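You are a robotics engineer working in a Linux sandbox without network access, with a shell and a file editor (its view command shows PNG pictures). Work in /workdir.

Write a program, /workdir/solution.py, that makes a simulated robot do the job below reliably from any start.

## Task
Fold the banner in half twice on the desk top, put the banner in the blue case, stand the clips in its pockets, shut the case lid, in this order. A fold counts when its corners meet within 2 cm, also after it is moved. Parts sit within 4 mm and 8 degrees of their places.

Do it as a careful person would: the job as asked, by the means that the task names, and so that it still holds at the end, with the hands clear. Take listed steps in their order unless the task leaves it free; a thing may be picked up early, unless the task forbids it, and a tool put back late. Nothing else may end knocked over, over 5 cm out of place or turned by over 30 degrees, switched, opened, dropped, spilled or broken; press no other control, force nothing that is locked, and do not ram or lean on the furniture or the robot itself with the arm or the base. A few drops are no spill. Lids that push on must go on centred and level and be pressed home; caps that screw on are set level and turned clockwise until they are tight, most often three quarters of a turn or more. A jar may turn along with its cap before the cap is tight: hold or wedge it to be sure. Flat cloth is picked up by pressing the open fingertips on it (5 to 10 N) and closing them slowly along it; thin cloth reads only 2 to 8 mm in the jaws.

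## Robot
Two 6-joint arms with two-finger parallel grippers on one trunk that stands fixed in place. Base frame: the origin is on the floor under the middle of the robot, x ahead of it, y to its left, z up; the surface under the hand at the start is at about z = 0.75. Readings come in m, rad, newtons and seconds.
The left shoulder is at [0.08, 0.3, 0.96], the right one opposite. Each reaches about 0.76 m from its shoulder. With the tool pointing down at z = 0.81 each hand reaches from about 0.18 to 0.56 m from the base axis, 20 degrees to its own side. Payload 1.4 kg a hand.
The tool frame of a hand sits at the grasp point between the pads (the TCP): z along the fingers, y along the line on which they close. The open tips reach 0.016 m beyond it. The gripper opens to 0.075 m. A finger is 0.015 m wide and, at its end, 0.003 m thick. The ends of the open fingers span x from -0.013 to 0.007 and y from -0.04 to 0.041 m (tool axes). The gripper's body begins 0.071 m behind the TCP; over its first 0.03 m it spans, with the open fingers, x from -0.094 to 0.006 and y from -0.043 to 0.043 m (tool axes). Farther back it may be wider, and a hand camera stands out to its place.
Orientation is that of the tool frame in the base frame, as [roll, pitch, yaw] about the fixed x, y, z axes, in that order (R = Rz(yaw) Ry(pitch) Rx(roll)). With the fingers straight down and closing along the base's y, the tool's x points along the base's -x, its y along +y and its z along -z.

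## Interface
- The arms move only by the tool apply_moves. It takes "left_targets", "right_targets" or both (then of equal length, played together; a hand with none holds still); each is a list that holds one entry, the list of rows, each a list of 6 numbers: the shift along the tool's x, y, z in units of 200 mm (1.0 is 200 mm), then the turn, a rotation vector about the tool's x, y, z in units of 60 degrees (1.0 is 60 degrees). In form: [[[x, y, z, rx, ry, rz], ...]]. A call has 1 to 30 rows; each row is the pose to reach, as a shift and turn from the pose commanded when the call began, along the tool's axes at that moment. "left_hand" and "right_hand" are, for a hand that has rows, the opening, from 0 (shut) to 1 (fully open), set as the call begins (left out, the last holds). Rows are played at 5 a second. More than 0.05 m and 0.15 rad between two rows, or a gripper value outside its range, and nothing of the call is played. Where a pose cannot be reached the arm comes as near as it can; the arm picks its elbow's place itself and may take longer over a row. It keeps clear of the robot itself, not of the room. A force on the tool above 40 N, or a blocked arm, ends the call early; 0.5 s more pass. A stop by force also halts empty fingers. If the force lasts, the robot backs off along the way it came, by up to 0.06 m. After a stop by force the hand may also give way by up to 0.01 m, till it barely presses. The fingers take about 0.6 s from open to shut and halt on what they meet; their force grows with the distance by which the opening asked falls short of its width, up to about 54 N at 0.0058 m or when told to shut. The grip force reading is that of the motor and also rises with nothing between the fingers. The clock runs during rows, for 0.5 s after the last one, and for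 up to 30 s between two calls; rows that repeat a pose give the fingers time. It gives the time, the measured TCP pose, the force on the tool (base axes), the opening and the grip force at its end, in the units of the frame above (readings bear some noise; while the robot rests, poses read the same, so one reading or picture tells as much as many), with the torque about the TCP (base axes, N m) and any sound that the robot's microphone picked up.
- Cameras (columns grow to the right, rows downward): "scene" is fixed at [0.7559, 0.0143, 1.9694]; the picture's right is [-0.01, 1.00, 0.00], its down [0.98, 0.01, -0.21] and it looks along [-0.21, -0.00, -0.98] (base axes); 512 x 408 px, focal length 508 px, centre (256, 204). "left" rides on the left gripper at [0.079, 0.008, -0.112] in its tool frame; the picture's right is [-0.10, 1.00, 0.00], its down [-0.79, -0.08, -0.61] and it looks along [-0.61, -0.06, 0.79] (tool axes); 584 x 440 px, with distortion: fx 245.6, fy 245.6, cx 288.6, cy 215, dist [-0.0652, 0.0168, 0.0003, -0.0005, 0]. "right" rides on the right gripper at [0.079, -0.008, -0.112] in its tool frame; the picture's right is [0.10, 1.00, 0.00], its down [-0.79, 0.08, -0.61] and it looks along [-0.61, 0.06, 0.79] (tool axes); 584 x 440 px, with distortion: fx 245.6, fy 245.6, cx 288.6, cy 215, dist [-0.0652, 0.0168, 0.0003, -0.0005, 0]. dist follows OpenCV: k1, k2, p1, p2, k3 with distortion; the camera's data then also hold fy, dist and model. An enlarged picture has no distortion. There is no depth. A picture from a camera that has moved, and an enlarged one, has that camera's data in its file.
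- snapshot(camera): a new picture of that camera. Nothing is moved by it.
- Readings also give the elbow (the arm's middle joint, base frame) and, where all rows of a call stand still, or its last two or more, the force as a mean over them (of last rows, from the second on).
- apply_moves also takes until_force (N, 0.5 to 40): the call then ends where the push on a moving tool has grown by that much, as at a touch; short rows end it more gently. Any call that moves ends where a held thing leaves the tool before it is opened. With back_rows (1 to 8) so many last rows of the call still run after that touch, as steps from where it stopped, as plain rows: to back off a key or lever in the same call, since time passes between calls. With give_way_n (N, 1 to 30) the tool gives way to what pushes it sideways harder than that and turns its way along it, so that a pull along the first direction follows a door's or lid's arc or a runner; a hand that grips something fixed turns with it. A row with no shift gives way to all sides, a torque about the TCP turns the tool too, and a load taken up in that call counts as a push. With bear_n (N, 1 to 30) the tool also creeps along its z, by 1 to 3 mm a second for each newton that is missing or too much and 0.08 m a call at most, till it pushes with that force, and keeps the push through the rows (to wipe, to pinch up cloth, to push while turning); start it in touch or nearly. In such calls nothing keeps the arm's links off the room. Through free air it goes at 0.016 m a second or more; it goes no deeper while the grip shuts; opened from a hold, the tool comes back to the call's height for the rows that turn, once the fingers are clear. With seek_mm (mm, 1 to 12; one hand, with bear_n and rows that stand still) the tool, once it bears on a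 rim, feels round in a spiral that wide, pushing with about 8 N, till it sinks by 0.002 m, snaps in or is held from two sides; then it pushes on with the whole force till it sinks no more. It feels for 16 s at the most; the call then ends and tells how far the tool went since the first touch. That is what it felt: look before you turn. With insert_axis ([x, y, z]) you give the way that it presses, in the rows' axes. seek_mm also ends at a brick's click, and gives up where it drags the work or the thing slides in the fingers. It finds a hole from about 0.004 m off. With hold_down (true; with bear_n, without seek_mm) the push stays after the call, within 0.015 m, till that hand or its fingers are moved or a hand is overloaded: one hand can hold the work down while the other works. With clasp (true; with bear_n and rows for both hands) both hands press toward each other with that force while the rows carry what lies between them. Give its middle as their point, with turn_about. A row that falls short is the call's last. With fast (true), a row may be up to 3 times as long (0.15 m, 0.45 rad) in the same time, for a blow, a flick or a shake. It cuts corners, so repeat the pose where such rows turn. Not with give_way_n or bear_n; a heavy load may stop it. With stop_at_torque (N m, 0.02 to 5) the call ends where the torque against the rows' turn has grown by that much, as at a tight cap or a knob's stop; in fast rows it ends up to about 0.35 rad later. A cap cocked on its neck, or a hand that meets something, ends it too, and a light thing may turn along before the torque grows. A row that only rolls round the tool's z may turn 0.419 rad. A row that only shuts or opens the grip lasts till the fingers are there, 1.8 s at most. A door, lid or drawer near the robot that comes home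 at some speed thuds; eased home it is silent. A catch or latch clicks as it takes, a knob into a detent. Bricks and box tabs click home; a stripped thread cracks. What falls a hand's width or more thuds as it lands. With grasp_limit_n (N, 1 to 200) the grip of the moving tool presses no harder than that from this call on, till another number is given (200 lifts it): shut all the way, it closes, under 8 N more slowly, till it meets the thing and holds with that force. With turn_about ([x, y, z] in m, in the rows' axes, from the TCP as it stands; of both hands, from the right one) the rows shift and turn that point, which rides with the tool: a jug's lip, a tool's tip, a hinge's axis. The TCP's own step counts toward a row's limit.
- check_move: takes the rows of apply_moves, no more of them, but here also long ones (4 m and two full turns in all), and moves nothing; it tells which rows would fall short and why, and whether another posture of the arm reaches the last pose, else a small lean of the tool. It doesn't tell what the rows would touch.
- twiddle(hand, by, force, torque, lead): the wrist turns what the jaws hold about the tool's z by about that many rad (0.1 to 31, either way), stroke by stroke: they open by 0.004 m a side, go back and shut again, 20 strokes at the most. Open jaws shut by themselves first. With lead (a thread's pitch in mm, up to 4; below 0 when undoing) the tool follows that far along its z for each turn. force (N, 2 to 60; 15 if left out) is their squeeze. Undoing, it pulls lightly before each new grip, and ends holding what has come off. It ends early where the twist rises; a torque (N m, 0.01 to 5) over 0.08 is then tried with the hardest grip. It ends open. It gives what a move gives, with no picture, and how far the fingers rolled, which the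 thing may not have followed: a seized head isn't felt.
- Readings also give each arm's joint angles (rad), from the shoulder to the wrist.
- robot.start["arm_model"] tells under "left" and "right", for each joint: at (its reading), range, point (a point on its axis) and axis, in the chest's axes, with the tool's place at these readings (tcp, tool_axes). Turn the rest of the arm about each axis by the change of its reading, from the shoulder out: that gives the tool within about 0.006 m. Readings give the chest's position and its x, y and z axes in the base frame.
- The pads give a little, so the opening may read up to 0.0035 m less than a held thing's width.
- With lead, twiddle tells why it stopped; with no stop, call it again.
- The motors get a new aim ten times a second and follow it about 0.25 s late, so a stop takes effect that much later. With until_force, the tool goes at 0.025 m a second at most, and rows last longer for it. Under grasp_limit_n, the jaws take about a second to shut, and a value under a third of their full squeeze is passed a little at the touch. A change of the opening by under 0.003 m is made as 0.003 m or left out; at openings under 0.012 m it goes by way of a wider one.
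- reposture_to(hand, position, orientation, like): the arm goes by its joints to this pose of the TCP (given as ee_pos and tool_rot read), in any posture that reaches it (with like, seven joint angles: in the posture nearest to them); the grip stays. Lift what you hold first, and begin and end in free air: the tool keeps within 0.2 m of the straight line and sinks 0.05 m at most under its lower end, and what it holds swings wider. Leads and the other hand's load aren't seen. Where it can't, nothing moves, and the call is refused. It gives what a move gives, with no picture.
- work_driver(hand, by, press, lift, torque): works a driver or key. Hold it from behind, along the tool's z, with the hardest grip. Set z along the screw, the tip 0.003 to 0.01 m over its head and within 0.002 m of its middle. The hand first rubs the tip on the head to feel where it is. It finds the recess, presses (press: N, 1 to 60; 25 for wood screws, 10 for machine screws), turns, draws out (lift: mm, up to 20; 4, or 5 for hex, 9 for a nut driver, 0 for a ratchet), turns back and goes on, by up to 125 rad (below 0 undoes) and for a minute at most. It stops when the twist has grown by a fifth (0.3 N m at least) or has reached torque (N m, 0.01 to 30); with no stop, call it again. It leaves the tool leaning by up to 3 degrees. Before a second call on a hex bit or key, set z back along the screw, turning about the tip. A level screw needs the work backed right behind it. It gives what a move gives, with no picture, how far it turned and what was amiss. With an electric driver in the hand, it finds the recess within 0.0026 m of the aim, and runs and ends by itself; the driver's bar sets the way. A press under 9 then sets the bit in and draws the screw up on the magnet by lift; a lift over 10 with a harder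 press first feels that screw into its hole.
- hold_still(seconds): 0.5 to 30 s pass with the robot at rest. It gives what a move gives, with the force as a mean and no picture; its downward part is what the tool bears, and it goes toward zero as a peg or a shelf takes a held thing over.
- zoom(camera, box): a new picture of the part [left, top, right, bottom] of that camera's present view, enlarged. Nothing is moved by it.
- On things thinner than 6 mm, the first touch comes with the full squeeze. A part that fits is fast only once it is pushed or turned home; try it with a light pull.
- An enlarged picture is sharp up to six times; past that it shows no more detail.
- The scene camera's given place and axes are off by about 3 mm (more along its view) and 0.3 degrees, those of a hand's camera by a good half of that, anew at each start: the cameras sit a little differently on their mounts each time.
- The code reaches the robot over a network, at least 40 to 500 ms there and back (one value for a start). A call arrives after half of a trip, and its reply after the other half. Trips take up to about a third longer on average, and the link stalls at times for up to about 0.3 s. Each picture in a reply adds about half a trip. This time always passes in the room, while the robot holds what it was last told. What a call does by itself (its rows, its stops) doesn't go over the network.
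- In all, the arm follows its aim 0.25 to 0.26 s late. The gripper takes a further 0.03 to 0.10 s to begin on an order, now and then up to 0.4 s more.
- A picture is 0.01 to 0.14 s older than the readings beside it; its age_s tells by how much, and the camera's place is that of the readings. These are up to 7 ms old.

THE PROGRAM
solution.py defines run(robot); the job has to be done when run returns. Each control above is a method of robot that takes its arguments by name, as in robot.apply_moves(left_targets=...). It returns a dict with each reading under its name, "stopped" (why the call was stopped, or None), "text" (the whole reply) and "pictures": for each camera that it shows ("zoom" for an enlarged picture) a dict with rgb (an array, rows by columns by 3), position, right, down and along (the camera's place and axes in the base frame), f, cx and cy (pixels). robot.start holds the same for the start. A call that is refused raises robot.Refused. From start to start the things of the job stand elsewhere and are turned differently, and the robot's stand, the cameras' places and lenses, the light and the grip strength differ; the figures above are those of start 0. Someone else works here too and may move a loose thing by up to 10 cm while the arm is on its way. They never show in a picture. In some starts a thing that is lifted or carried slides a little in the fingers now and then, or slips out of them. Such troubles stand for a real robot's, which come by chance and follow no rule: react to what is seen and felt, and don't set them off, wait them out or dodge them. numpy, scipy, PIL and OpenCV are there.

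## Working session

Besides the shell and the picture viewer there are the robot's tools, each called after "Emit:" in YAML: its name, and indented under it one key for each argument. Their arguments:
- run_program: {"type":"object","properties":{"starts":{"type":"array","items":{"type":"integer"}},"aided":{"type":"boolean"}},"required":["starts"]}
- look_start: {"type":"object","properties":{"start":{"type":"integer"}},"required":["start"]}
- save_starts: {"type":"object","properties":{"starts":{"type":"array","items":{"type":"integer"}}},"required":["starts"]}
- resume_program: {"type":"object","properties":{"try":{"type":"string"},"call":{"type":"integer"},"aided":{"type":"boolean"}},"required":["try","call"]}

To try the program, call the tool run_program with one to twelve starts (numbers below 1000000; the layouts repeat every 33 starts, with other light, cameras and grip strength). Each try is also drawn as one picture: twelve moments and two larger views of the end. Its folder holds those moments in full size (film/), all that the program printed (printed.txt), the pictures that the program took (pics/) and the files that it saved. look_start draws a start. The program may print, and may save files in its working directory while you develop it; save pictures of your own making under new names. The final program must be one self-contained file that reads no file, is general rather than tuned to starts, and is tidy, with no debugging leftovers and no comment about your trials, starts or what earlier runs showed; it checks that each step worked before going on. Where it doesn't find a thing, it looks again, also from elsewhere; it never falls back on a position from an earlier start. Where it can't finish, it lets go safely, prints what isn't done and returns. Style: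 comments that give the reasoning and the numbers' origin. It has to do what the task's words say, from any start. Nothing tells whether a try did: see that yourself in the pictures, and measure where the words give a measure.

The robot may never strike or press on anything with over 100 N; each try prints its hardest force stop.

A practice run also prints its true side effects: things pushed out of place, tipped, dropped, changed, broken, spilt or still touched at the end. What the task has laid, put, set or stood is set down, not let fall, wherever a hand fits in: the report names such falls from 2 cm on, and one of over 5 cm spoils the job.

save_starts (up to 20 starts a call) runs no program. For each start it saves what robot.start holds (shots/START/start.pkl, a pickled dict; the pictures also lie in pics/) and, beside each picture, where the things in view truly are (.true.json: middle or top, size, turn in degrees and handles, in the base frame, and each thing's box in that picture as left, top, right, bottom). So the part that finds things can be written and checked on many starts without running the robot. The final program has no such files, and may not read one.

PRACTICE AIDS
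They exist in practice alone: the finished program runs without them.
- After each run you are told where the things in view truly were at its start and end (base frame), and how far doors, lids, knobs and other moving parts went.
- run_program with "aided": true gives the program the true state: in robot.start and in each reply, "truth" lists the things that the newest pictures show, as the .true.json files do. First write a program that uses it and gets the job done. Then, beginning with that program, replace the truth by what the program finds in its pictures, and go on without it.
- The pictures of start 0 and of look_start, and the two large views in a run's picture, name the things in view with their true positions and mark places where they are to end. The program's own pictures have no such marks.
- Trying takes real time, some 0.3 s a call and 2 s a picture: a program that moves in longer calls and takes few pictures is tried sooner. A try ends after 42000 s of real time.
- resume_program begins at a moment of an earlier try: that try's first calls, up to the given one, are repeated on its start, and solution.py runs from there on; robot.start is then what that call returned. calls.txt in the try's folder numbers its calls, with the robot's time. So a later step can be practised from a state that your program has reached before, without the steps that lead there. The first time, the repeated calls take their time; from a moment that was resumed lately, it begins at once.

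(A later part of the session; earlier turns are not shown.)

```bash
cd /workdir; cat dev/e20.py | head -70; sed -n '/fold1/,$p' runs/026_start5/log.txt | sed 's/|[0-9]*\]/]/' | cut -c1-210 | head -40; grep -h -i "layer" runs/026_*/log.txt | cut -c1-200 | head -30
```

```text
def truth_now(s):
    s.eyes.robot.snapshot(camera='scene'); return corners(s.eyes.robot.last)
def dbg_halves(s,tag,lane):
    C=truth_now(s)
    if C is None: return
    m=(fingertips(s.arms.pose('left'))+fingertips(s.arms.pose('right')))/2
    log('  ',tag,mm([[*lane.local((c-m)[:2]),(c-m)[2]] for c in C]),'span',mm(s.span()))
def dbg_ear(s,grasp,lane,stations):
    a=s.arms
    def ear(tag):
        C=truth_now(s); i=np.argsort(C[:,:2]@lane.ahead)[:2]; i=i[np.argsort(i%2)]; v=lane.local((C[i[1]]-C[i[0]])[:2]); d=norm(v)
        is_ear=0.268<d<0.284 and 0.008<v[0]<0.045
        log('EAR' if is_ear else 'no ear',tag,i.tolist(),mm(d),mm(v)); return is_ear
    def P(l,*st): return [grasp.poses(l,*x) for x in st]
    if not ear('first'): return True
    L=grasp.drop
    for k in s.remedies:
        if not s.carry(P(lane,(0.12,0.6*L),(-HANG_BACK,L+0.06)),0.25): return False
        if k=='A':
            ok=s.shake_out(lane,0.12,10) and s.carry(P(lane,*stations),0.17)
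        elif k=='B':
            e=Lane([s.edge,lane.point(0.1)[1]],0.0)
            ok=(s.carry(P(e,(-0.028,L+0.05)),0.15,wait=8) and s.carry(P(e,(-0.028,L-0.1),(0.04,L-0.12),(0.18,L-0.2)),0.12)
                and s.carry(P(e,(0.28,L-0.2)),0.01))
            dbg_halves(s,'edge',e)
            ok=ok and s.carry(P(lane,*stations[3:]),0.12)
        elif k=='C':
            ok=(s.carry(P(lane,(0.2,L+0.05)),0.2,wait=5) and s.carry(P(lane,(0.17,L-0.03),(0.03,L-0.12),(-0.02,L-0.12)),0.15,wait=8)
                and s.carry(P(lane,(-HANG_BACK,L+0.06)),0.2,wait=8) and s.carry(P(lane,*stations),0.17))
        if not ok: return False
        if not ear('after '+k): break
    return True
def dbg_layers(s,pinches):
    a=s.arms; M,Cp=pinches; lane=Lane(M.tip.place,bearing(M.tip.inward))
    def state(tag):
        s.eyes.robot.snapshot(camera='left'); C=corners(s.eyes.robot.last)
        if C is None: C=truth_now(s)
        log('  layers',tag,inlane(C,lane),'F',a.state['left_force'][2],'gap',a.gap('left'))
        return np.array([norm(C[0]-C[1]),norm(C[2]-C[3])]) if norm(C[0]-C[1])<.35 and norm(C[0]-C[1])>.1 else np.array([norm(C[0]-C[3]),norm(C[1]-C[2])])
    if s.travel({p.hand:p.pose(0.04) for p in pinches},{p.hand:p.opening for p in pinches},0.12,wait=1): return None
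    for depth in s.depths:
        before=state('before')
        a.go('left',M.pose(0.012),speed=0.1,wait=1); sh=(M.pose(0.012)[0]-a.pose('left')[0])[:2]
        a.go('left',M.pose(-depth,sh),speed=0.07)
        for share in (.25,.5,.75,1): a.play({'left':[M.pose(-depth,sh)]},{'left':M.opening*(1-share)},grasp_limit_n=40)
        got=before-state('depth %.3f'%depth); log('GATHERED',depth,mm(got))
        if got.min()>0.025:
            a.go('left',M.pose(0.02),speed=0.1,gap=0,despite=("left the tool","arm was blocked"))
            return pinches if s._press_and_close([Cp]) is None and s.holds('right') else None
        a.go('left',M.pose(-0.015,sh),speed=0.07)
        for share in (.33,.66,1): a.play({'left':[M.pose(-0.015,sh)]},{'left':M.opening*share})
        a.go('left',M.pose(0.04),speed=0.1)
    state('undone')
    pairs=[(p,q) for p,q in product(s.pinch_choices('left',M.tip,0.048,SCOOP,2),s.pinch_choices('right',Cp.tip,ON_FLAT,PLEAT,2))
           if all(between_arms({k.hand:k.pose(r,shut=t) for k in (p,q)})>ARM_ROOM-.005 for r,t in((0,1),(.05,0)))]
    if not pairs: log('no scoop pair'); return None
    pair=min(pairs,key=pinching_cost)
    if not s.pinch(pair,flat=True): return None
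    state('scooped')
    if not s.tent: return pair
    a.follow({p.hand:[p.pose(0.04,shut=1)] for p in pair},0.08); state('tent')
    s.release({'left':-pair[0].closing},0.045); state('let go')
    q=pair[1]
    again=[p for p in s.pinch_choices('left',M.tip,0.06,PLEAT,2) if all(between_arms({'left':p.pose(r),'right':q.pose(.02,shut=1)})>ARM_ROOM-.005 for r in(0,.08))]
    if not again: log('no second pleat'); return None
    p=again[0]; p.inset=p.inset+0.006*p.tip.inward
    a.go('right',q.pose(0.015,shut=1),speed=0.08); a.go('left',p.pose(0.08),speed=0.3,gap=0.06,wait=1); state('over')
    a.go('left',p.pose(0.015),speed=0.1,wait=1); sh=(p.pose(0.015)[0]-a.pose('left')[0])[:2]; a.go('left',p.pose(0.002,sh),speed=0.05); state('down')
    a.grip({'left':0.03},grasp_limit_n=30); a.grip({'left':0}); a.go('left',p.pose(0.02),speed=0.1); state('regripped')
    return [p,q] if s.holds('left') else None
[246.0] checkpoint fold1 139
[246.0] plan ([('[462,48]', -64, 0.45), ('[561,-133]', 127, 0)], '[402,-117]', np.float64(0.2)) 2.4
[251.2]   layers before [[17,155,10],[42,-139,2],[18,-144,8],[21,129,1]] F 1.4 gap 0.0551
[265.6]   layers depth 0.020 [[17,139,7],[33,-115,1],[6,-106,5],[18,121,1]] F 8.1 gap 0.0027
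[265.6] GATHERED 0.02 [40,46]
[277.4] pinch r [561,-133] ang 180 yaw 127 tilt 0.0 askew 79  press 0,-2,2 shut 4,-5,2 up -3,-0,17 gap 0.0017
[280.2]    hung [[20,81,-134],[-3,69,-131],[-2,99,-131],[0,89,-125]] span 175
[285.1]    turned [[25,77,-136],[0,68,-134],[2,97,-134],[4,86,-128]] span 175
[289.6]   tips [('[[128,83,21]]', None, -92, 0.47), ('[[128,-86,17]]', None, 99, 0.02)]
[289.6]    down [[22,84,1],[6,75,3],[10,102,8],[25,93,9]]
[294.7]    open [[22,87,1],[6,79,3],[11,105,8],[25,95,9]]
[299.6]   ban  [[406,-28,1],[392,-39,3],[392,-12,8],[408,-19,9]] 0.27 31 [18,27,17,12]
[299.6] rectangle 0.15 [('[0,106]', '8'), ('[0,-106]', '3'), ('[148,106]', '3'), ('[149,-95]', '16')]
[299.6] FOLD2 true 27 [[21,84,1],[6,75,3],[10,102,8],[25,93,9]]
[299.6] checkpoint fold2 171
[299.6] case [477,-466] [ -0.2 105.4] 0.9
[299.6] STOW [486,-203] 209 0.18 0
[312.5] pinch r [486,-203] ang 180 yaw 10 tilt 0.0 askew 0  press 2,-1,4 shut 9,-7,2 up 37,-4,21 gap 0.0031
[312.5]    lifted [[24,-53,-25],[22,-55,-25],[22,-52,-24],[24,-53,-24]] [24,35,18,11]
[318.3]    over [[31,-78,-25],[29,-79,-25],[30,-76,-24],[31,-77,-24]] [21,30,17,12]
[321.8]    over [[31,-89,-25],[30,-91,-24],[30,-88,-24],[31,-89,-24]] [23,30,16,10]
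[324.6]   tips [('[[157,498,236]]', None, 52, 0.0), ('[[506,-505,19]]', None, -2, 0.32)]
[324.6]    down [[469,-394,5],[450,-404,7],[454,-376,16],[466,-386,15]]
[329.2]    open [[469,-394,5],[450,-404,7],[454,-376,16],[467,-386,15]]
[332.2] case [477,-466] [ -0.2 105.4] 0.89
[332.2]   ban  [[469,-394,5],[450,-404,7],[454,-376,16],[467,-386,15]] 0.23 55 [22,30,16,13]
[332.2] STOWED x [-50,113] y [-105,91]
[332.2] FOLD3 true 30 [[469,-394,5],[450,-404,7],[454,-376,16],[467,-386,15]]
[332.2] checkpoint fold3 196
[332.2] STOW RESULT True
[422.1|2988]   layers before [[8,159,2],[14,-118,3],[43,-150,1],[38,133,1]] F 1.1 gap 0.055
[375.8|2875]   layers before [[1,-139,1],[-3,119,4],[0,137,1],[50,-137,19]] F 1.4 gap 0.0552
[388.0|2969]   layers depth 0.020 [[-3,-101,1],[-2,109,2],[-1,117,2],[47,-121,19]] F 12.7 gap 0.0021
[336.0|2335]   layers before [[14,163,1],[9,-112,1],[16,-158,1],[44,120,1]] F 1.1 gap 0.0545
[344.7|2409]   layers depth 0.045 [[2,146,1],[-5,-80,1],[-4,-131,1],[36,110,1]] F 21.9 gap 0.002
[251.2|1611]   layers before [[17,155,10],[42,-139,2],[18,-144,8],[21,129,1]] F 1.4 gap 0.0551
[265.6|1719]   layers depth 0.020 [[17,139,7],[33,-115,1],[6,-106,5],[18,121,1]] F 8.1 gap 0.0027
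[269.9|1743]   layers before [[16,157,5],[38,-133,2],[23,-153,3],[4,124,1]] F 2.1 gap 0.0551
[280.2|1839]   layers depth 0.045 [[0,139,3],[16,-100,2],[-4,-115,2],[-3,108,1]] F 25.1 gap 0.002
```

```bash
cd /workdir; grep -E "lane|sheet|ROUND" runs/031_start13/log.txt | sed 's/|[0-9]*\]/]/' | cut -c1-170 | head -14; echo; sed 's/|[0-9]*\]/]/' runs/031_start22/log.txt | awk -F'[][]' '$2>395' | grep -v -E "TRUE|single|taut|shaken" | cut -c1-200 | head -60; grep -E "checkpoint (flat|fold1)" runs/031_start{0,7,16,1}/log.txt
```

```text
[62.2] sheet [486,312] 0.14 w 82 d [136,158,160,160,166] ext [207,214] corners [('0', 80), ('0', 126)] A 0.028
[62.2] ROUND diagonal False
[97.0] sheet [414,372] 0.1 w 227 d [123,168,166,139,43] ext [177,217] corners [('5', 109), ('8', 57)] A 0.025
[97.0] ROUND diagonal False
[188.7] lane [287,361] 0.0 cost 1.9
[233.3] lane [287,335] 0.0 cost 4.7
[258.4] sheet [342,358] -0.13 w 415 d [246,250,255,257,274] ext [282,417] corners [('0', 92), ('3', 90)] A 0.101
[258.4] ROUND turn True
[325.9] sheet [280,340] 0.01 w 419 d [259,256,258,258,259] ext [264,418] corners [('11', 87), ('7', 92)] A 0.106
[325.9] ROUND turn False
[370.2] sheet [283,338] 0.01 w 422 d [260,259,258,258,257] ext [263,420] corners [('5', 88), ('1', 90)] A 0.106
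[370.2] ROUND turn True
[415.9] sheet [300,326] 0.06 w 420 d [243,243,242,247,248] ext [251,418] corners [('6', 90), ('3', 91)] A 0.1
[415.9] sheet [300,326] 0.06 w 420 d [244,242,243,247,248] ext [251,418] corners [('5', 90), ('3', 91)] A 0.1

[398.4] STOP row 1 (left hand): the held thing left the tool
[402.9] pinch l [416,361] ang 92 yaw 70 tilt 0.0 askew 0  press -3,-2,-3 shut 39,2,-3 up 34,-1,25 gap 0.0017
[429.5] TIGHT ROUTE right -0.006 -0.009
[434.3] clips [('[360,559]', 43, np.float64(1.0)), ('[429,563]', 37, np.float64(1.0)), ('[509,565]', 33, np.float64(1.0)), ('[583,558]', 27, np.float64(1.0))]
[434.3] sheet [397,189] -0.1 w 412 d [266,246,254,259,263] ext [274,411] corners [('2', 94), ('2', 90)] A 0.098
[434.3] ROUND turn True
[447.9] STOP row 1 (left hand): the held thing left the tool
[452.8] pinch l [460,387] ang 180 yaw 80 tilt 0.0 askew 90  press -1,2,-3 shut -2,1,-3 up -1,1,21 gap 0.0017
[452.8] pinch r [419,-16] ang 180 yaw 90 tilt 0.0 askew 90  press 0,-1,5 shut -1,-1,5 up 1,-1,20 gap 0.002
[482.1] clips [('[360,559]', 44, np.float64(1.0)), ('[429,563]', 37, np.float64(1.0)), ('[509,565]', 33, np.float64(0.99)), ('[583,558]', 27, np.float64(1.0))]
[482.1] sheet [355,187] -0.04 w 416 d [236,238,236,233,235] ext [240,418] corners [('6', 88), ('16', 89)] A 0.096
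[482.1] ROUND turn False
[500.4] pinch l [405,392] ang 180 yaw 86 tilt 0.0 askew 90  press 2,0,-3 shut -2,0,-3 up -1,1,26 gap 0.002
[500.4] pinch r [389,-21] ang 180 yaw 88 tilt 0.0 askew 90  press 1,-1,5 shut -4,-1,4 up 1,-1,20 gap 0.002
[526.5] clips [('[359,559]', 43, np.float64(1.0)), ('[429,563]', 37, np.float64(1.0)), ('[509,565]', 33, np.float64(0.99)), ('[583,558]', 28, np.float64(1.0))]
[526.5] sheet [371,189] -0.05 w 415 d [236,237,237,238,254] ext [257,416] corners [('5', 93), ('1', 91)] A 0.098
[526.5] ROUND turn True
[541.1] pinch l [423,395] ang 180 yaw 89 tilt 0.0 askew 90  press 1,-1,-3 shut 1,-0,-3 up 0,1,27 gap 0.002
[541.1] pinch r [403,-19] ang 180 yaw 89 tilt 0.0 askew 90  press 1,-3,5 shut -2,-2,5 up 1,-2,21 gap 0.002
[567.5] clips [('[360,559]', 43, np.float64(1.0)), ('[429,563]', 37, np.float64(1.0)), ('[509,565]', 33, np.float64(0.99)), ('[583,558]', 27, np.float64(1.0))]
[567.5] sheet [370,202] -0.09 w 417 d [235,237,237,237,242] ext [246,417] corners [('3', 91), ('6', 89)] A 0.097
[567.5] checkpoint flat 376
[581.9] pinch l [536,393] ang 180 yaw 83 tilt 0.0 askew 90  press 1,1,-3 shut 4,2,-3 up 1,-1,23 gap 0.0017
[581.9] pinch r [500,-15] ang 180 yaw 86 tilt 0.3 askew 90  press -7,-5,7 shut -16,-11,7 up -4,-3,25 gap 0.002
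[581.9] plan [('[536,393]', 83, 0), ('[500,-15]', 86, 0.3)] [379,206]
[586.0]    hung [[23,213,-128],[38,207,-124],[24,-202,-135],[7,-194,-134]] span 371
[588.8]    still [[21,214,-127],[36,207,-123],[24,-200,-134],[7,-193,-133]] span 371
[592.9]    down [[-120,212,8],[-109,196,-2],[-108,-205,-13],[-127,-198,-16]] span 371
[600.7] sheet [374,211] 0.0 w 416 d [141,142,143,145,145] ext [148,417] corners [('2', 92), ('8', 90)] A 0.059
[600.7] FOLD1 true 22 top-bottom l,r ['[-11,15,12]', '[19,-7,3]'] [[7,209,27],[18,194,15],[19,-206,4],[0,-199,1]]
[600.7] checkpoint fold1 398
[600.7] plan left [430,211] 0 0 [423,206] -1.57 0.6
[613.1] pinch l [430,211] ang 180 yaw 0 tilt 0.0 askew 90  press 0,-0,-2 shut -4,1,-2 up -1,1,22 gap 0.0125
[618.2]    hung1 [[5,-21,-201],[-20,80,-227],[44,67,-227],[8,-41,-175]] gap 0.0125
[630.2] sheet [444,236] -1.33 w 96 d [157,170,181,204,222] ext [235,245] corners [('0', 108), ('0', 106)] A 0.035
[630.2] FOLD2 true 149 [[-5,-48,2],[-7,63,29],[60,26,2],[28,-80,7]]
[630.2] checkpoint fold2 418
[630.2] clips [('[359,559]', 43, np.float64(1.0)), ('[429,563]', 37, np.float64(1.0)), ('[509,565]', 33, np.float64(1.0)), ('[583,558]', 28, np.float64(1.0))]
[630.2] sheet [372,116] -0.23 w 223 d [170,179,161,140,120] ext [193,273] corners [('0', 107), ('3', 89)] A 0.035
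[630.2] ROUND diagonal False
[643.8] pinch l [345,12] ang 85 yaw -52 tilt 0.0 askew 0  press -1,-0,0 shut 19,-1,1 up 18,0,20 gap 0.002
[655.1] trailing r exp [429,14] off [-62,145] from holder 212 2.1
[667.3] pinch r [367,159] ang 57 yaw 15 tilt 0.5 askew 45  press 3,1,10 shut 14,-7,10 up 26,-4,32 gap 0.0017
[685.7] trailing l exp [429,144] off [-4,0] from holder 349 0.1
[692.8] STOP row 1 (left hand): the held thing left the tool
[695.6] STOP row 3 (left hand): the held thing left the tool
[698.2] pinch l [425,144] ang 57 yaw -4 tilt 0.0 askew 0  press 0,-1,-0 shut 16,5,0 up 23,1,24 gap 0.0
[708.5] pinch l [425,144] ang 57 yaw -4 tilt 0.0 askew 0  press 1,-0,-1 shut 30,6,0 up 34,-0,22 gap 0.0036
[718.1] TIME UP
runs/031_start0/log.txt:[271.6|1715] checkpoint flat 167
runs/031_start0/log.txt:[309.1|1976] checkpoint fold1 189
runs/031_start7/log.txt:[276.9|1871] checkpoint flat 175
runs/031_start7/log.txt:[312.2|2125] checkpoint fold1 197
runs/031_start7/log.txt:[614.2|5063] checkpoint flat 381
runs/031_start7/log.txt:[649.2|5259] checkpoint fold1 403
runs/031_start16/log.txt:[279.7|2095] checkpoint flat 191
runs/031_start16/log.txt:[312.4|2397] checkpoint fold1 213
runs/031_start1/log.txt:[277.3|2095] checkpoint flat 206
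runs/031_start1/log.txt:[307.5|2359] checkpoint fold1 228
runs/031_start1/log.txt:[550.0|4504] checkpoint flat 417
runs/031_start1/log.txt:[580.7|4745] checkpoint fold1 439
```

```bash
cd /workdir; cat dev/mock.py; cat dev/lib.py; cat dev/r.sh dev/b.sh; cat src/27_models.py
```

```text
"""kinematic mock: python3 dev/mock.py START  (runs solution.py)"""
import sys,os,pickle,json,time
os.environ["OMP_NUM_THREADS"]=os.environ["OPENBLAS_NUM_THREADS"]="1"
os.makedirs('/tmp/mock',exist_ok=True)
exec(open('/workdir/solution.py').read())
np.set_printoptions(precision=3,suppress=True,linewidth=200)
class Mock:
    class Refused(Exception): pass
    def __init__(s,n,clipsonly=False):
        s.start=pickle.load(open(f'/workdir/shots/{n}/start.pkl','rb'))
        T=json.load(open(f'/workdir/shots/{n}/pics/000_scene.true.json'))['things']; s.start['truth']=T
        l=[x for x in T if x['name']=='case lid'][0]; s.case=Case(l['pivot'][0]-.131,l['pivot'][1],0)
        s.clips=[[np.array([*x['centre'][:2],.75]),yawed(np.radians(x['yaw']))] for x in T if 'clip' in x['name']]
        s.cmd={h:(np.array(s.start[h+'_ee_pos']),Rotation.from_euler('xyz',s.start[h+'_tool_rot']).as_matrix()) for h in HANDS}
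        s.q={h:joints_for(h,*s.cmd[h])[0] for h in HANDS}; s.gap={h:.075 for h in HANDS}; s.held={}; s.t=0
        s.cam={}
        for h in HANDS:
            p=s.start['pictures'][h]; o,R=s.cmd[h]; s.cam[h]=(R.T@(np.array(p['position'])-o),[R.T@np.array(p[k]) for k in('right','down','along')])
        s.o=s.case.place+[-.175,0]; s.stage=0; s.minclear=1
        s.polys=[[(.12,.47),(.18,.48),(.25,.53),(.33,.5),(.33,.38),(.2,.4),(.17,.45)],[(.12,.24),(.17,.3),(.15,.5),(.07,.5),(.06,.32)],
                 [(.26,.2),(.26,.68),(.03,.53),(.08,.44),(.03,.36)],[(.04,.19),(.3,.22),(.3,.56),(.04,.59)],[(.04,.19),(.34,.19),(.34,.59),(.04,.59)],[(.04,.19),(.19,.19),(.19,.59),(.04,.59)],[(.04,.19),(.19,.19),(.19,.39),(.04,.39)],[(.13,-.1),(.28,-.1),(.28,.1),(.13,.1)]]
    def lp(s,P): return np.array([s.lane.point(*p) for p in P])
    def stripes(s):
        return []
    def poly(s):
        if s.stage==0: return np.array(s.polys[0])+s.o
        if s.stage==1: return pose_for(s.holder,s.q[s.holder])[0][:2]+SIDE[s.holder]*np.array([(0,-.36),(.06,-.26),(.04,-.12),(-.04,-.12),(-.06,-.26)])
        if s.stage==2: return s.lp([(.24,-.25),(.24,.25),(0,.085),(.06,0),(0,-.085)])
        if s.stage==3: return s.lp([(0,-.209),(.255,-.209),(.255,.209),(0,.209)])
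        if s.stage==4: return s.lp([(0,-.21),(.147,-.21),(.147,.21),(0,.21)])
        if s.stage==5: return s.lp([(0,-.074),(.205,-.074),(.205,.074),(0,.074)])
        return np.array([(.131,-.1),(.281,-.1),(.281,.1),(.131,.1)])+s.o
    def state(s):
        r=dict(time=round(s.t,1),stopped=None,text='',pictures={})
        for h in HANDS:
            p,R=pose_for(h,s.q[h]); r.update({h+'_ee_pos':p.tolist(),h+'_tool_rot':Rotation.from_matrix(R).as_euler('xyz').tolist(),h+'_finger_gap':s.gap[h],h+'_force':[0,0,0],h+'_joint angles':[0]*7,h+'_elbow':arm_spheres(h,(p,R))[0][0].tolist()})
        return r
    def reposture_to(s,hand,position,orientation,like=None):
        s.cmd[hand]=(np.array(position),Rotation.from_euler('xyz',orientation).as_matrix()); s.q[hand]=joints_for(hand,*s.cmd[hand])[0]; s.t+=1; return s.state()
    def hold_still(s,seconds): s.t+=seconds; return s.state()
    def apply_moves(s,**k):
        n=0
        for h in HANDS:
            p,R=pose_for(h,s.q[h])
            if h+'_hand' in k and k[h+'_hand']*.075>0.001 and h not in s.held: s.gap[h]=k[h+'_hand']*.075
            if h+'_hand' in k:
                assert h+'_targets' in k
                g=k[h+'_hand']*.075
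                if g==0 and s.gap[h]>0.001 and h not in s.held:
                    near=[c for c in s.clips if norm(c[0]+[0,0,.025]-p)<.03]
                    if near: c=near[0]; s.held[h]=(c,R.T@(c[0]-p),R.T@c[1]); s.gap[h]=.024
                    elif p[2]<.79: s.held[h]='cloth'; s.gap[h]=.002; s.stage+= s.stage in(0,5)
                    elif norm(p-s.case.on_lid(.27))<.02: s.held[h]='lid'; s.gap[h]=.06
                    else: s.gap[h]=0
                elif g>0:
                    s.held.pop(h,None)
                    s.gap[h]=g
            if h+'_targets' in k:
                rows=np.array(k[h+'_targets'][0]); assert 1<=len(rows)<=30 and n in(0,len(rows)); n=len(rows); o,A=s.cmd[h]; last=(o,A)
                for r in rows:
                    pose=(o+A@r[:3]*.2,A@turn(r[3:]*np.pi/3))
                    if stride(last,pose)>(.15 if k.get('fast') else .05): raise s.Refused('row too long')
                    last=pose; q=joints_for(h,*pose)[0]; s.q[h]=np.clip(s.q[h],q-JOINT_DRAG/.8,q+JOINT_DRAG/.8); now=pose_for(h,s.q[h])
                    if s.held.get(h)=='lid': v=s.case.local(now[0])-HINGE; s.case.lid=np.arctan2(v[2],-v[0]); s.case.lid*=s.case.lid>.15
                    c=s.case.clearance(h,now,False)
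                    if c<0.01 and s.held.get(h)!='lid' and s.case.lid>1: log('MOCK near lid',h,round(c,3),now[0].round(3))
                    low=arm_spheres(h,now); z=(low[0][:,2]-low[1])[[5,6,7,8,9,14,15]].min()
                    if z<.757: log('MOCK low',h,round(z,3))
                    bb=np.linalg.norm(np.maximum(np.abs(low[0]-[0,0,.45])-[.163,.44,.4],0),axis=1)-low[1]
                    if bb.min()<0.005: log('MOCK beam',h,round(bb.min(),3),bb.argmin())
                s.cmd[h]=last
                if isinstance(s.held.get(h),tuple): c,dp,dR=s.held[h]; p,R=pose_for(h,s.q[h]); c[0],c[1]=p+R@dp,R@dR; c[0][2]=max(c[0][2],.754 if norm(p[:2]-s.case.place)<.16 else .75)
        a,b=(arm_spheres(h,pose_for(h,s.q[h])) for h in HANDS); d=(np.linalg.norm(a[0][:,None]-b[0],axis=-1)-a[1][:,None]-b[1]).min()
        if d<0.01: log('MOCK arms near',round(d,3))
        s.t+=.2*n+.7; return s.state()
    def render(s,pic,shape):
        pic=dict(pic,rgb=np.zeros(shape+(3,),np.uint8)); c=Camera(pic)
        px=np.stack(np.meshgrid(np.arange(shape[1]),np.arange(shape[0])),-1).reshape(-1,2); rays=c.rays(px)
        rgb=np.tile([150.,135,110],(len(px),1)); depth=np.full(len(px),np.inf)
        cs=s.case.solid()
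        if s.stage>=6: k=np.flatnonzero((cs.paints==1)&(abs(cs.halves[:,1]-POCKET_HALF[1])<1e-4)); cs.middles[k,2]-=.0075
        parts=[(cs,[(150,150,160),(50,95,190)])]+[(CLIP.placed(*k),[0,(210,110,45)]) for k in s.clips]
        parts.append((Solid.of([([-.28,-.025,-.002],[-.258,.025,.002],1)],.01).placed(s.case.point(HINGE),turn([0,s.case.lid,0])),[0,(210,110,45)]))
        for so,col in parts:
            P=c.pixels(so.edges()[0]); m=((px>P.min(0)-9)&(px<P.max(0)+9)).all(1); i=np.flatnonzero(m)
            if len(i)==0: continue
            pa,d=so.trace(c.position,rays[i]); hit=d<depth[i]
            for v in (0,1): rgb[i[hit&(pa==v)]]=col[v]
            depth[i[hit]]=d[hit]
        m=np.zeros(shape,np.uint8); P=s.poly(); P=np.vstack([np.linspace(a,b,9) for a,b in zip(P,np.roll(P,-1,0))]); cv2.fillPoly(m,[(c.pixels([at(p,.003) for p in P])*8).round().astype(np.int32)],1,shift=3)
        rgb[(m.ravel()>0)&((depth==np.inf)|(s.stage>=6))]=(85,50,140)
        for P in s.stripes():
            m=np.zeros(shape,np.uint8); P=s.lp(P); P=np.vstack([np.linspace(a,b,9) for a,b in zip(P,np.roll(P,-1,0))]); cv2.fillPoly(m,[(c.pixels([at(p,.003) for p in P])*8).round().astype(np.int32)],1,shift=3)
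            rgb[(m.ravel()>0)&(depth==np.inf)]=(170,160,190)
        pic['rgb']=cv2.GaussianBlur(rgb.reshape(shape+(3,)),(0,0),.7).astype(np.uint8); return pic
    def reply(s,k,pic):
        s.t+=.2; P=s.poly()
        return dict(time=round(s.t,1),pictures={k:pic},stopped=None,text='',truth=[dict(name='banner',own_corners=[at(p,0.004).round(3).tolist() for p in (P[[0,0,3,3]] if s.stage==4 else P[[0]*4] if s.stage>=5 else P[[0,2,7,9]] if len(P)==10 else P[:4])],lies_open=0,top_z=0)]+[dict(name='clip',centre=c[0].round(4).tolist(),yaw=round(np.degrees(bearing(c[1][:,0]))),tilt=0) for c in s.clips])
    def snapshot(s,camera):
        pic=dict(s.start['pictures'][camera])
        if camera!='scene':
            p,R=pose_for(camera,s.q[camera]); o,ax=s.cam[camera]; pic.update(position=p+R@o,right=R@ax[0],down=R@ax[1],along=R@ax[2])
        return s.reply(camera,s.render(pic,pic['rgb'].shape[:2]))
    def zoom(s,camera,box):
        p=dict(s.start['pictures']['scene']); k=min(512/(box[2]-box[0]),408/(box[3]-box[1]))
        p['f']*=k; p['cx']=(p['cx']-box[0])*k; p['cy']=(p['cy']-box[1])*k
        if 'fy' in p: p['fy']*=k
        return s.reply('zoom',s.render(p,(int(k*(box[3]-box[1])),int(k*(box[2]-box[0])))))
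_sp=ClothHands.span; ClothHands.span=lambda s:min(_sp(s),(0.39 if M.tails<2 else 0.475) if M.stage<2 else 0.38)
_ly=Spreader.lay; _tt=Spreader.take_tail; _bl=Folder.best_lane; _ps=Folder.plan_second_fold; _rl=Folder.release
def ly(s,grasp):
    r=_ly(s,grasp)
    if r: M.lane=r; M.stage=min(M.stage+1,3); log('MOCK stage',M.stage,'lane',mm(M.lane.origin-M.o),round(M.lane.slant,2))
    return r
def tt(s,h): M.holder=h; M.tails+=1; return _tt(s,h)
def bl(s,*k): r=_bl(s,*k); M.next=r[0]; return r
def ps(s,*k): r=_ps(s,*k); M.next=r[1]; return r
def rl(s,ways,opening=0.06):
    _rl(s,ways,opening)
    if opening==0.04 and M.folding: M.lane=M.next; M.stage+=1
Spreader.lay=ly; Spreader.take_tail=tt; Folder.best_lane=bl; Folder.plan_second_fold=ps; Folder.release=rl; _fo=Folder.fold_once; Folder.fold_once=lambda s,k:setattr(M,'folding',1) or _fo(s,k); Mock.tails=Mock.passes=Mock.folding=0; Mock.holder='left'
n=int(sys.argv[1]); os.makedirs(f'/tmp/mock/{n}',exist_ok=True); os.chdir(f'/tmp/mock/{n}'); os.system('rm -f log.txt view*')
M=Mock(n); M.stage=int(sys.argv[2]) if len(sys.argv)>2 else 0
cv2.setNumThreads(1)
if os.environ.get('CLOTH'): ClipHands.stand_clips=ClipHands.clear_lane=LidHand.shut_lid=lambda s:None
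run(M); print(open('log.txt').read() if os.path.exists('log.txt') else '')
import glob,json,pickle,os,sys
exec(''.join(open(f).read() for f in sorted(glob.glob('/workdir/src/*.py')))+open('/workdir/dev/dbg.py').read())
np.set_printoptions(precision=4,suppress=True,linewidth=200)
def log(*x): print(*x)
def load(png):
    d=json.load(open(png[:-4]+'.json')); d['rgb']=cv2.imread(png)[...,::-1].copy(); c=Camera(d); c.hidden=np.zeros(c.rgb.shape[:2],bool); return c
#!/bin/bash
# r.sh eN ckfile... : build with embedded checkpoints
cd /workdir; E=$1; shift; cat src/*.py dev/dbg.py dev/$E.py > solution.py
python3 - "$@" <<'P'
import sys,base64,pickle
with open('solution.py','a') as f:
    for p in sys.argv[1:]:
        b=open(p,'rb').read(); c=pickle.loads(b); print(p,'call',c['n'],'t',c['t'])
        f.write(f"CK[{p!r}]={base64.b64encode(b)!r}\n")
P
python3 -m py_compile solution.py && echo built
#!/bin/bash
cd /workdir; cat src/*.py dev/dbg.py dev/$1.py > solution.py; python3 -m py_compile solution.py && echo built
# ---------------------------------------------------------------------------------------------
# The case and the clips
# ---------------------------------------------------------------------------------------------

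# The case's own frame lies on the desk under its middle, with x toward the hinge.
# The sizes were measured by fitting these boxes to pictures from many sides.
CASE_HALF, CASE_INSIDE, CASE_RIM, CASE_FLOOR = 0.1277, 0.125, 0.044, 0.004
FRAME_TOP, DIVIDER_X = 0.015, (-0.0675, -0.0625)
POCKET_X, POCKET_YS, POCKET_HALF = -0.0962, (-0.09, -0.03, 0.03, 0.09), (0.0137, 0.0212)
HINGE = np.array([0.131, 0.0, 0.046])
LID_OPEN, LID_LENGTH = np.radians(105), 0.258
TAB_END, TAB_HALF = 0.28, 0.03
CLIP_HALF, CLIP_HEIGHT, CLIP_WALL = (0.02, 0.0125), 0.03, 0.004


def case_body():
    """Floor, divider, walls, rounded corners and the grey frame. The pockets' edges show at the frame's top."""
    outer, inner, end, foot = CASE_HALF, CASE_INSIDE, 0.122, 0.004
    boxes = [([-inner, -inner, 0.003], [inner, inner, CASE_FLOOR], 1),
             ([DIVIDER_X[0], -inner, foot], [DIVIDER_X[1], inner, FRAME_TOP + 0.002], 1)]
    for near, far in ((-outer, -inner), (inner, outer)):
        boxes += [([near, -end, foot], [far, end, CASE_RIM], 1), ([-end, near, foot], [end, far, CASE_RIM], 1)]
    for x, y in product((-0.124, 0.124), repeat=2):
        boxes.append(([x - 0.0022, y - 0.0022, foot], [x + 0.0022, y + 0.0022, CASE_RIM], 1))
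    front, back = POCKET_X - POCKET_HALF[0], POCKET_X + POCKET_HALF[0]
    for near, far in ((-inner, front), (back, DIVIDER_X[0])):
        boxes.append(([near, -inner, CASE_FLOOR], [far, inner, FRAME_TOP], 0))
    cuts = [-inner] + [y + side * POCKET_HALF[1] for y in POCKET_YS for side in (-1, 1)] + [inner]
    boxes += [([front, cuts[k], CASE_FLOOR], [back, cuts[k + 1], FRAME_TOP], k % 2) for k in range(len(cuts) - 1)]
    return Solid.of(boxes, 0.007)


CASE_BODY = case_body()
# The lid as it lies when shut, seen from the hinge.
CASE_LID = Solid.of([([-LID_LENGTH, -0.1272, -0.002], [-0.001, 0.1272, 0.002], 1)], 0.007)


class Case:
    """Where the case stands and how far its lid is open."""

    def __init__(self, x, y, yaw, lid=LID_OPEN):
        self.place, self.yaw, self.lid = np.array([x, y]), yaw, lid

    def point(self, local):
        return at(self.place, 0) + np.asarray(local) @ yawed(self.yaw).T

    def local(self, points):
        return (np.asarray(points) - at(self.place, 0)) @ yawed(self.yaw)

    def solid(self):
        return (CASE_BODY + CASE_LID.placed(HINGE, turn([0, self.lid, 0]))).placed(at(self.place, 0), yawed(self.yaw))

    def on_lid(self, radius, y=0.0, above=0.0):
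        """The point of the lid this far from the hinge."""
        return self.point(HINGE + turn([0, self.lid, 0]) @ [-radius, y, above])

    def clearance(self, hand, pose, walls=True):
        """How far the arm stays from the lid, and from the case's body."""
        middles, radii = arm_spheres(hand, pose)
        local = self.local(middles)
        from_hinge = (local - HINGE) @ turn([0, self.lid, 0])
        beyond = [np.abs(from_hinge + [TAB_END / 2, 0, 0]) - [TAB_END / 2, CASE_HALF, 0.004]]
        if walls:
            beyond.append(np.abs(local) - [CASE_HALF, CASE_HALF, CASE_RIM])
        return float((np.linalg.norm(np.maximum(beyond, 0), axis=-1) - radii).min())


# A clip is a channel that is open upward and at its ends; its frame lies under its middle, x along it.
CLIP = Solid.of([([-CLIP_HALF[0], near, 0], [CLIP_HALF[0], far, top], 1) for near, far, top in (
    (-CLIP_HALF[1], CLIP_WALL - CLIP_HALF[1], CLIP_HEIGHT), (CLIP_HALF[1] - CLIP_WALL, CLIP_HALF[1], CLIP_HEIGHT),
    (CLIP_WALL - CLIP_HALF[1], CLIP_HALF[1] - CLIP_WALL, CLIP_WALL))], 0.003)
```

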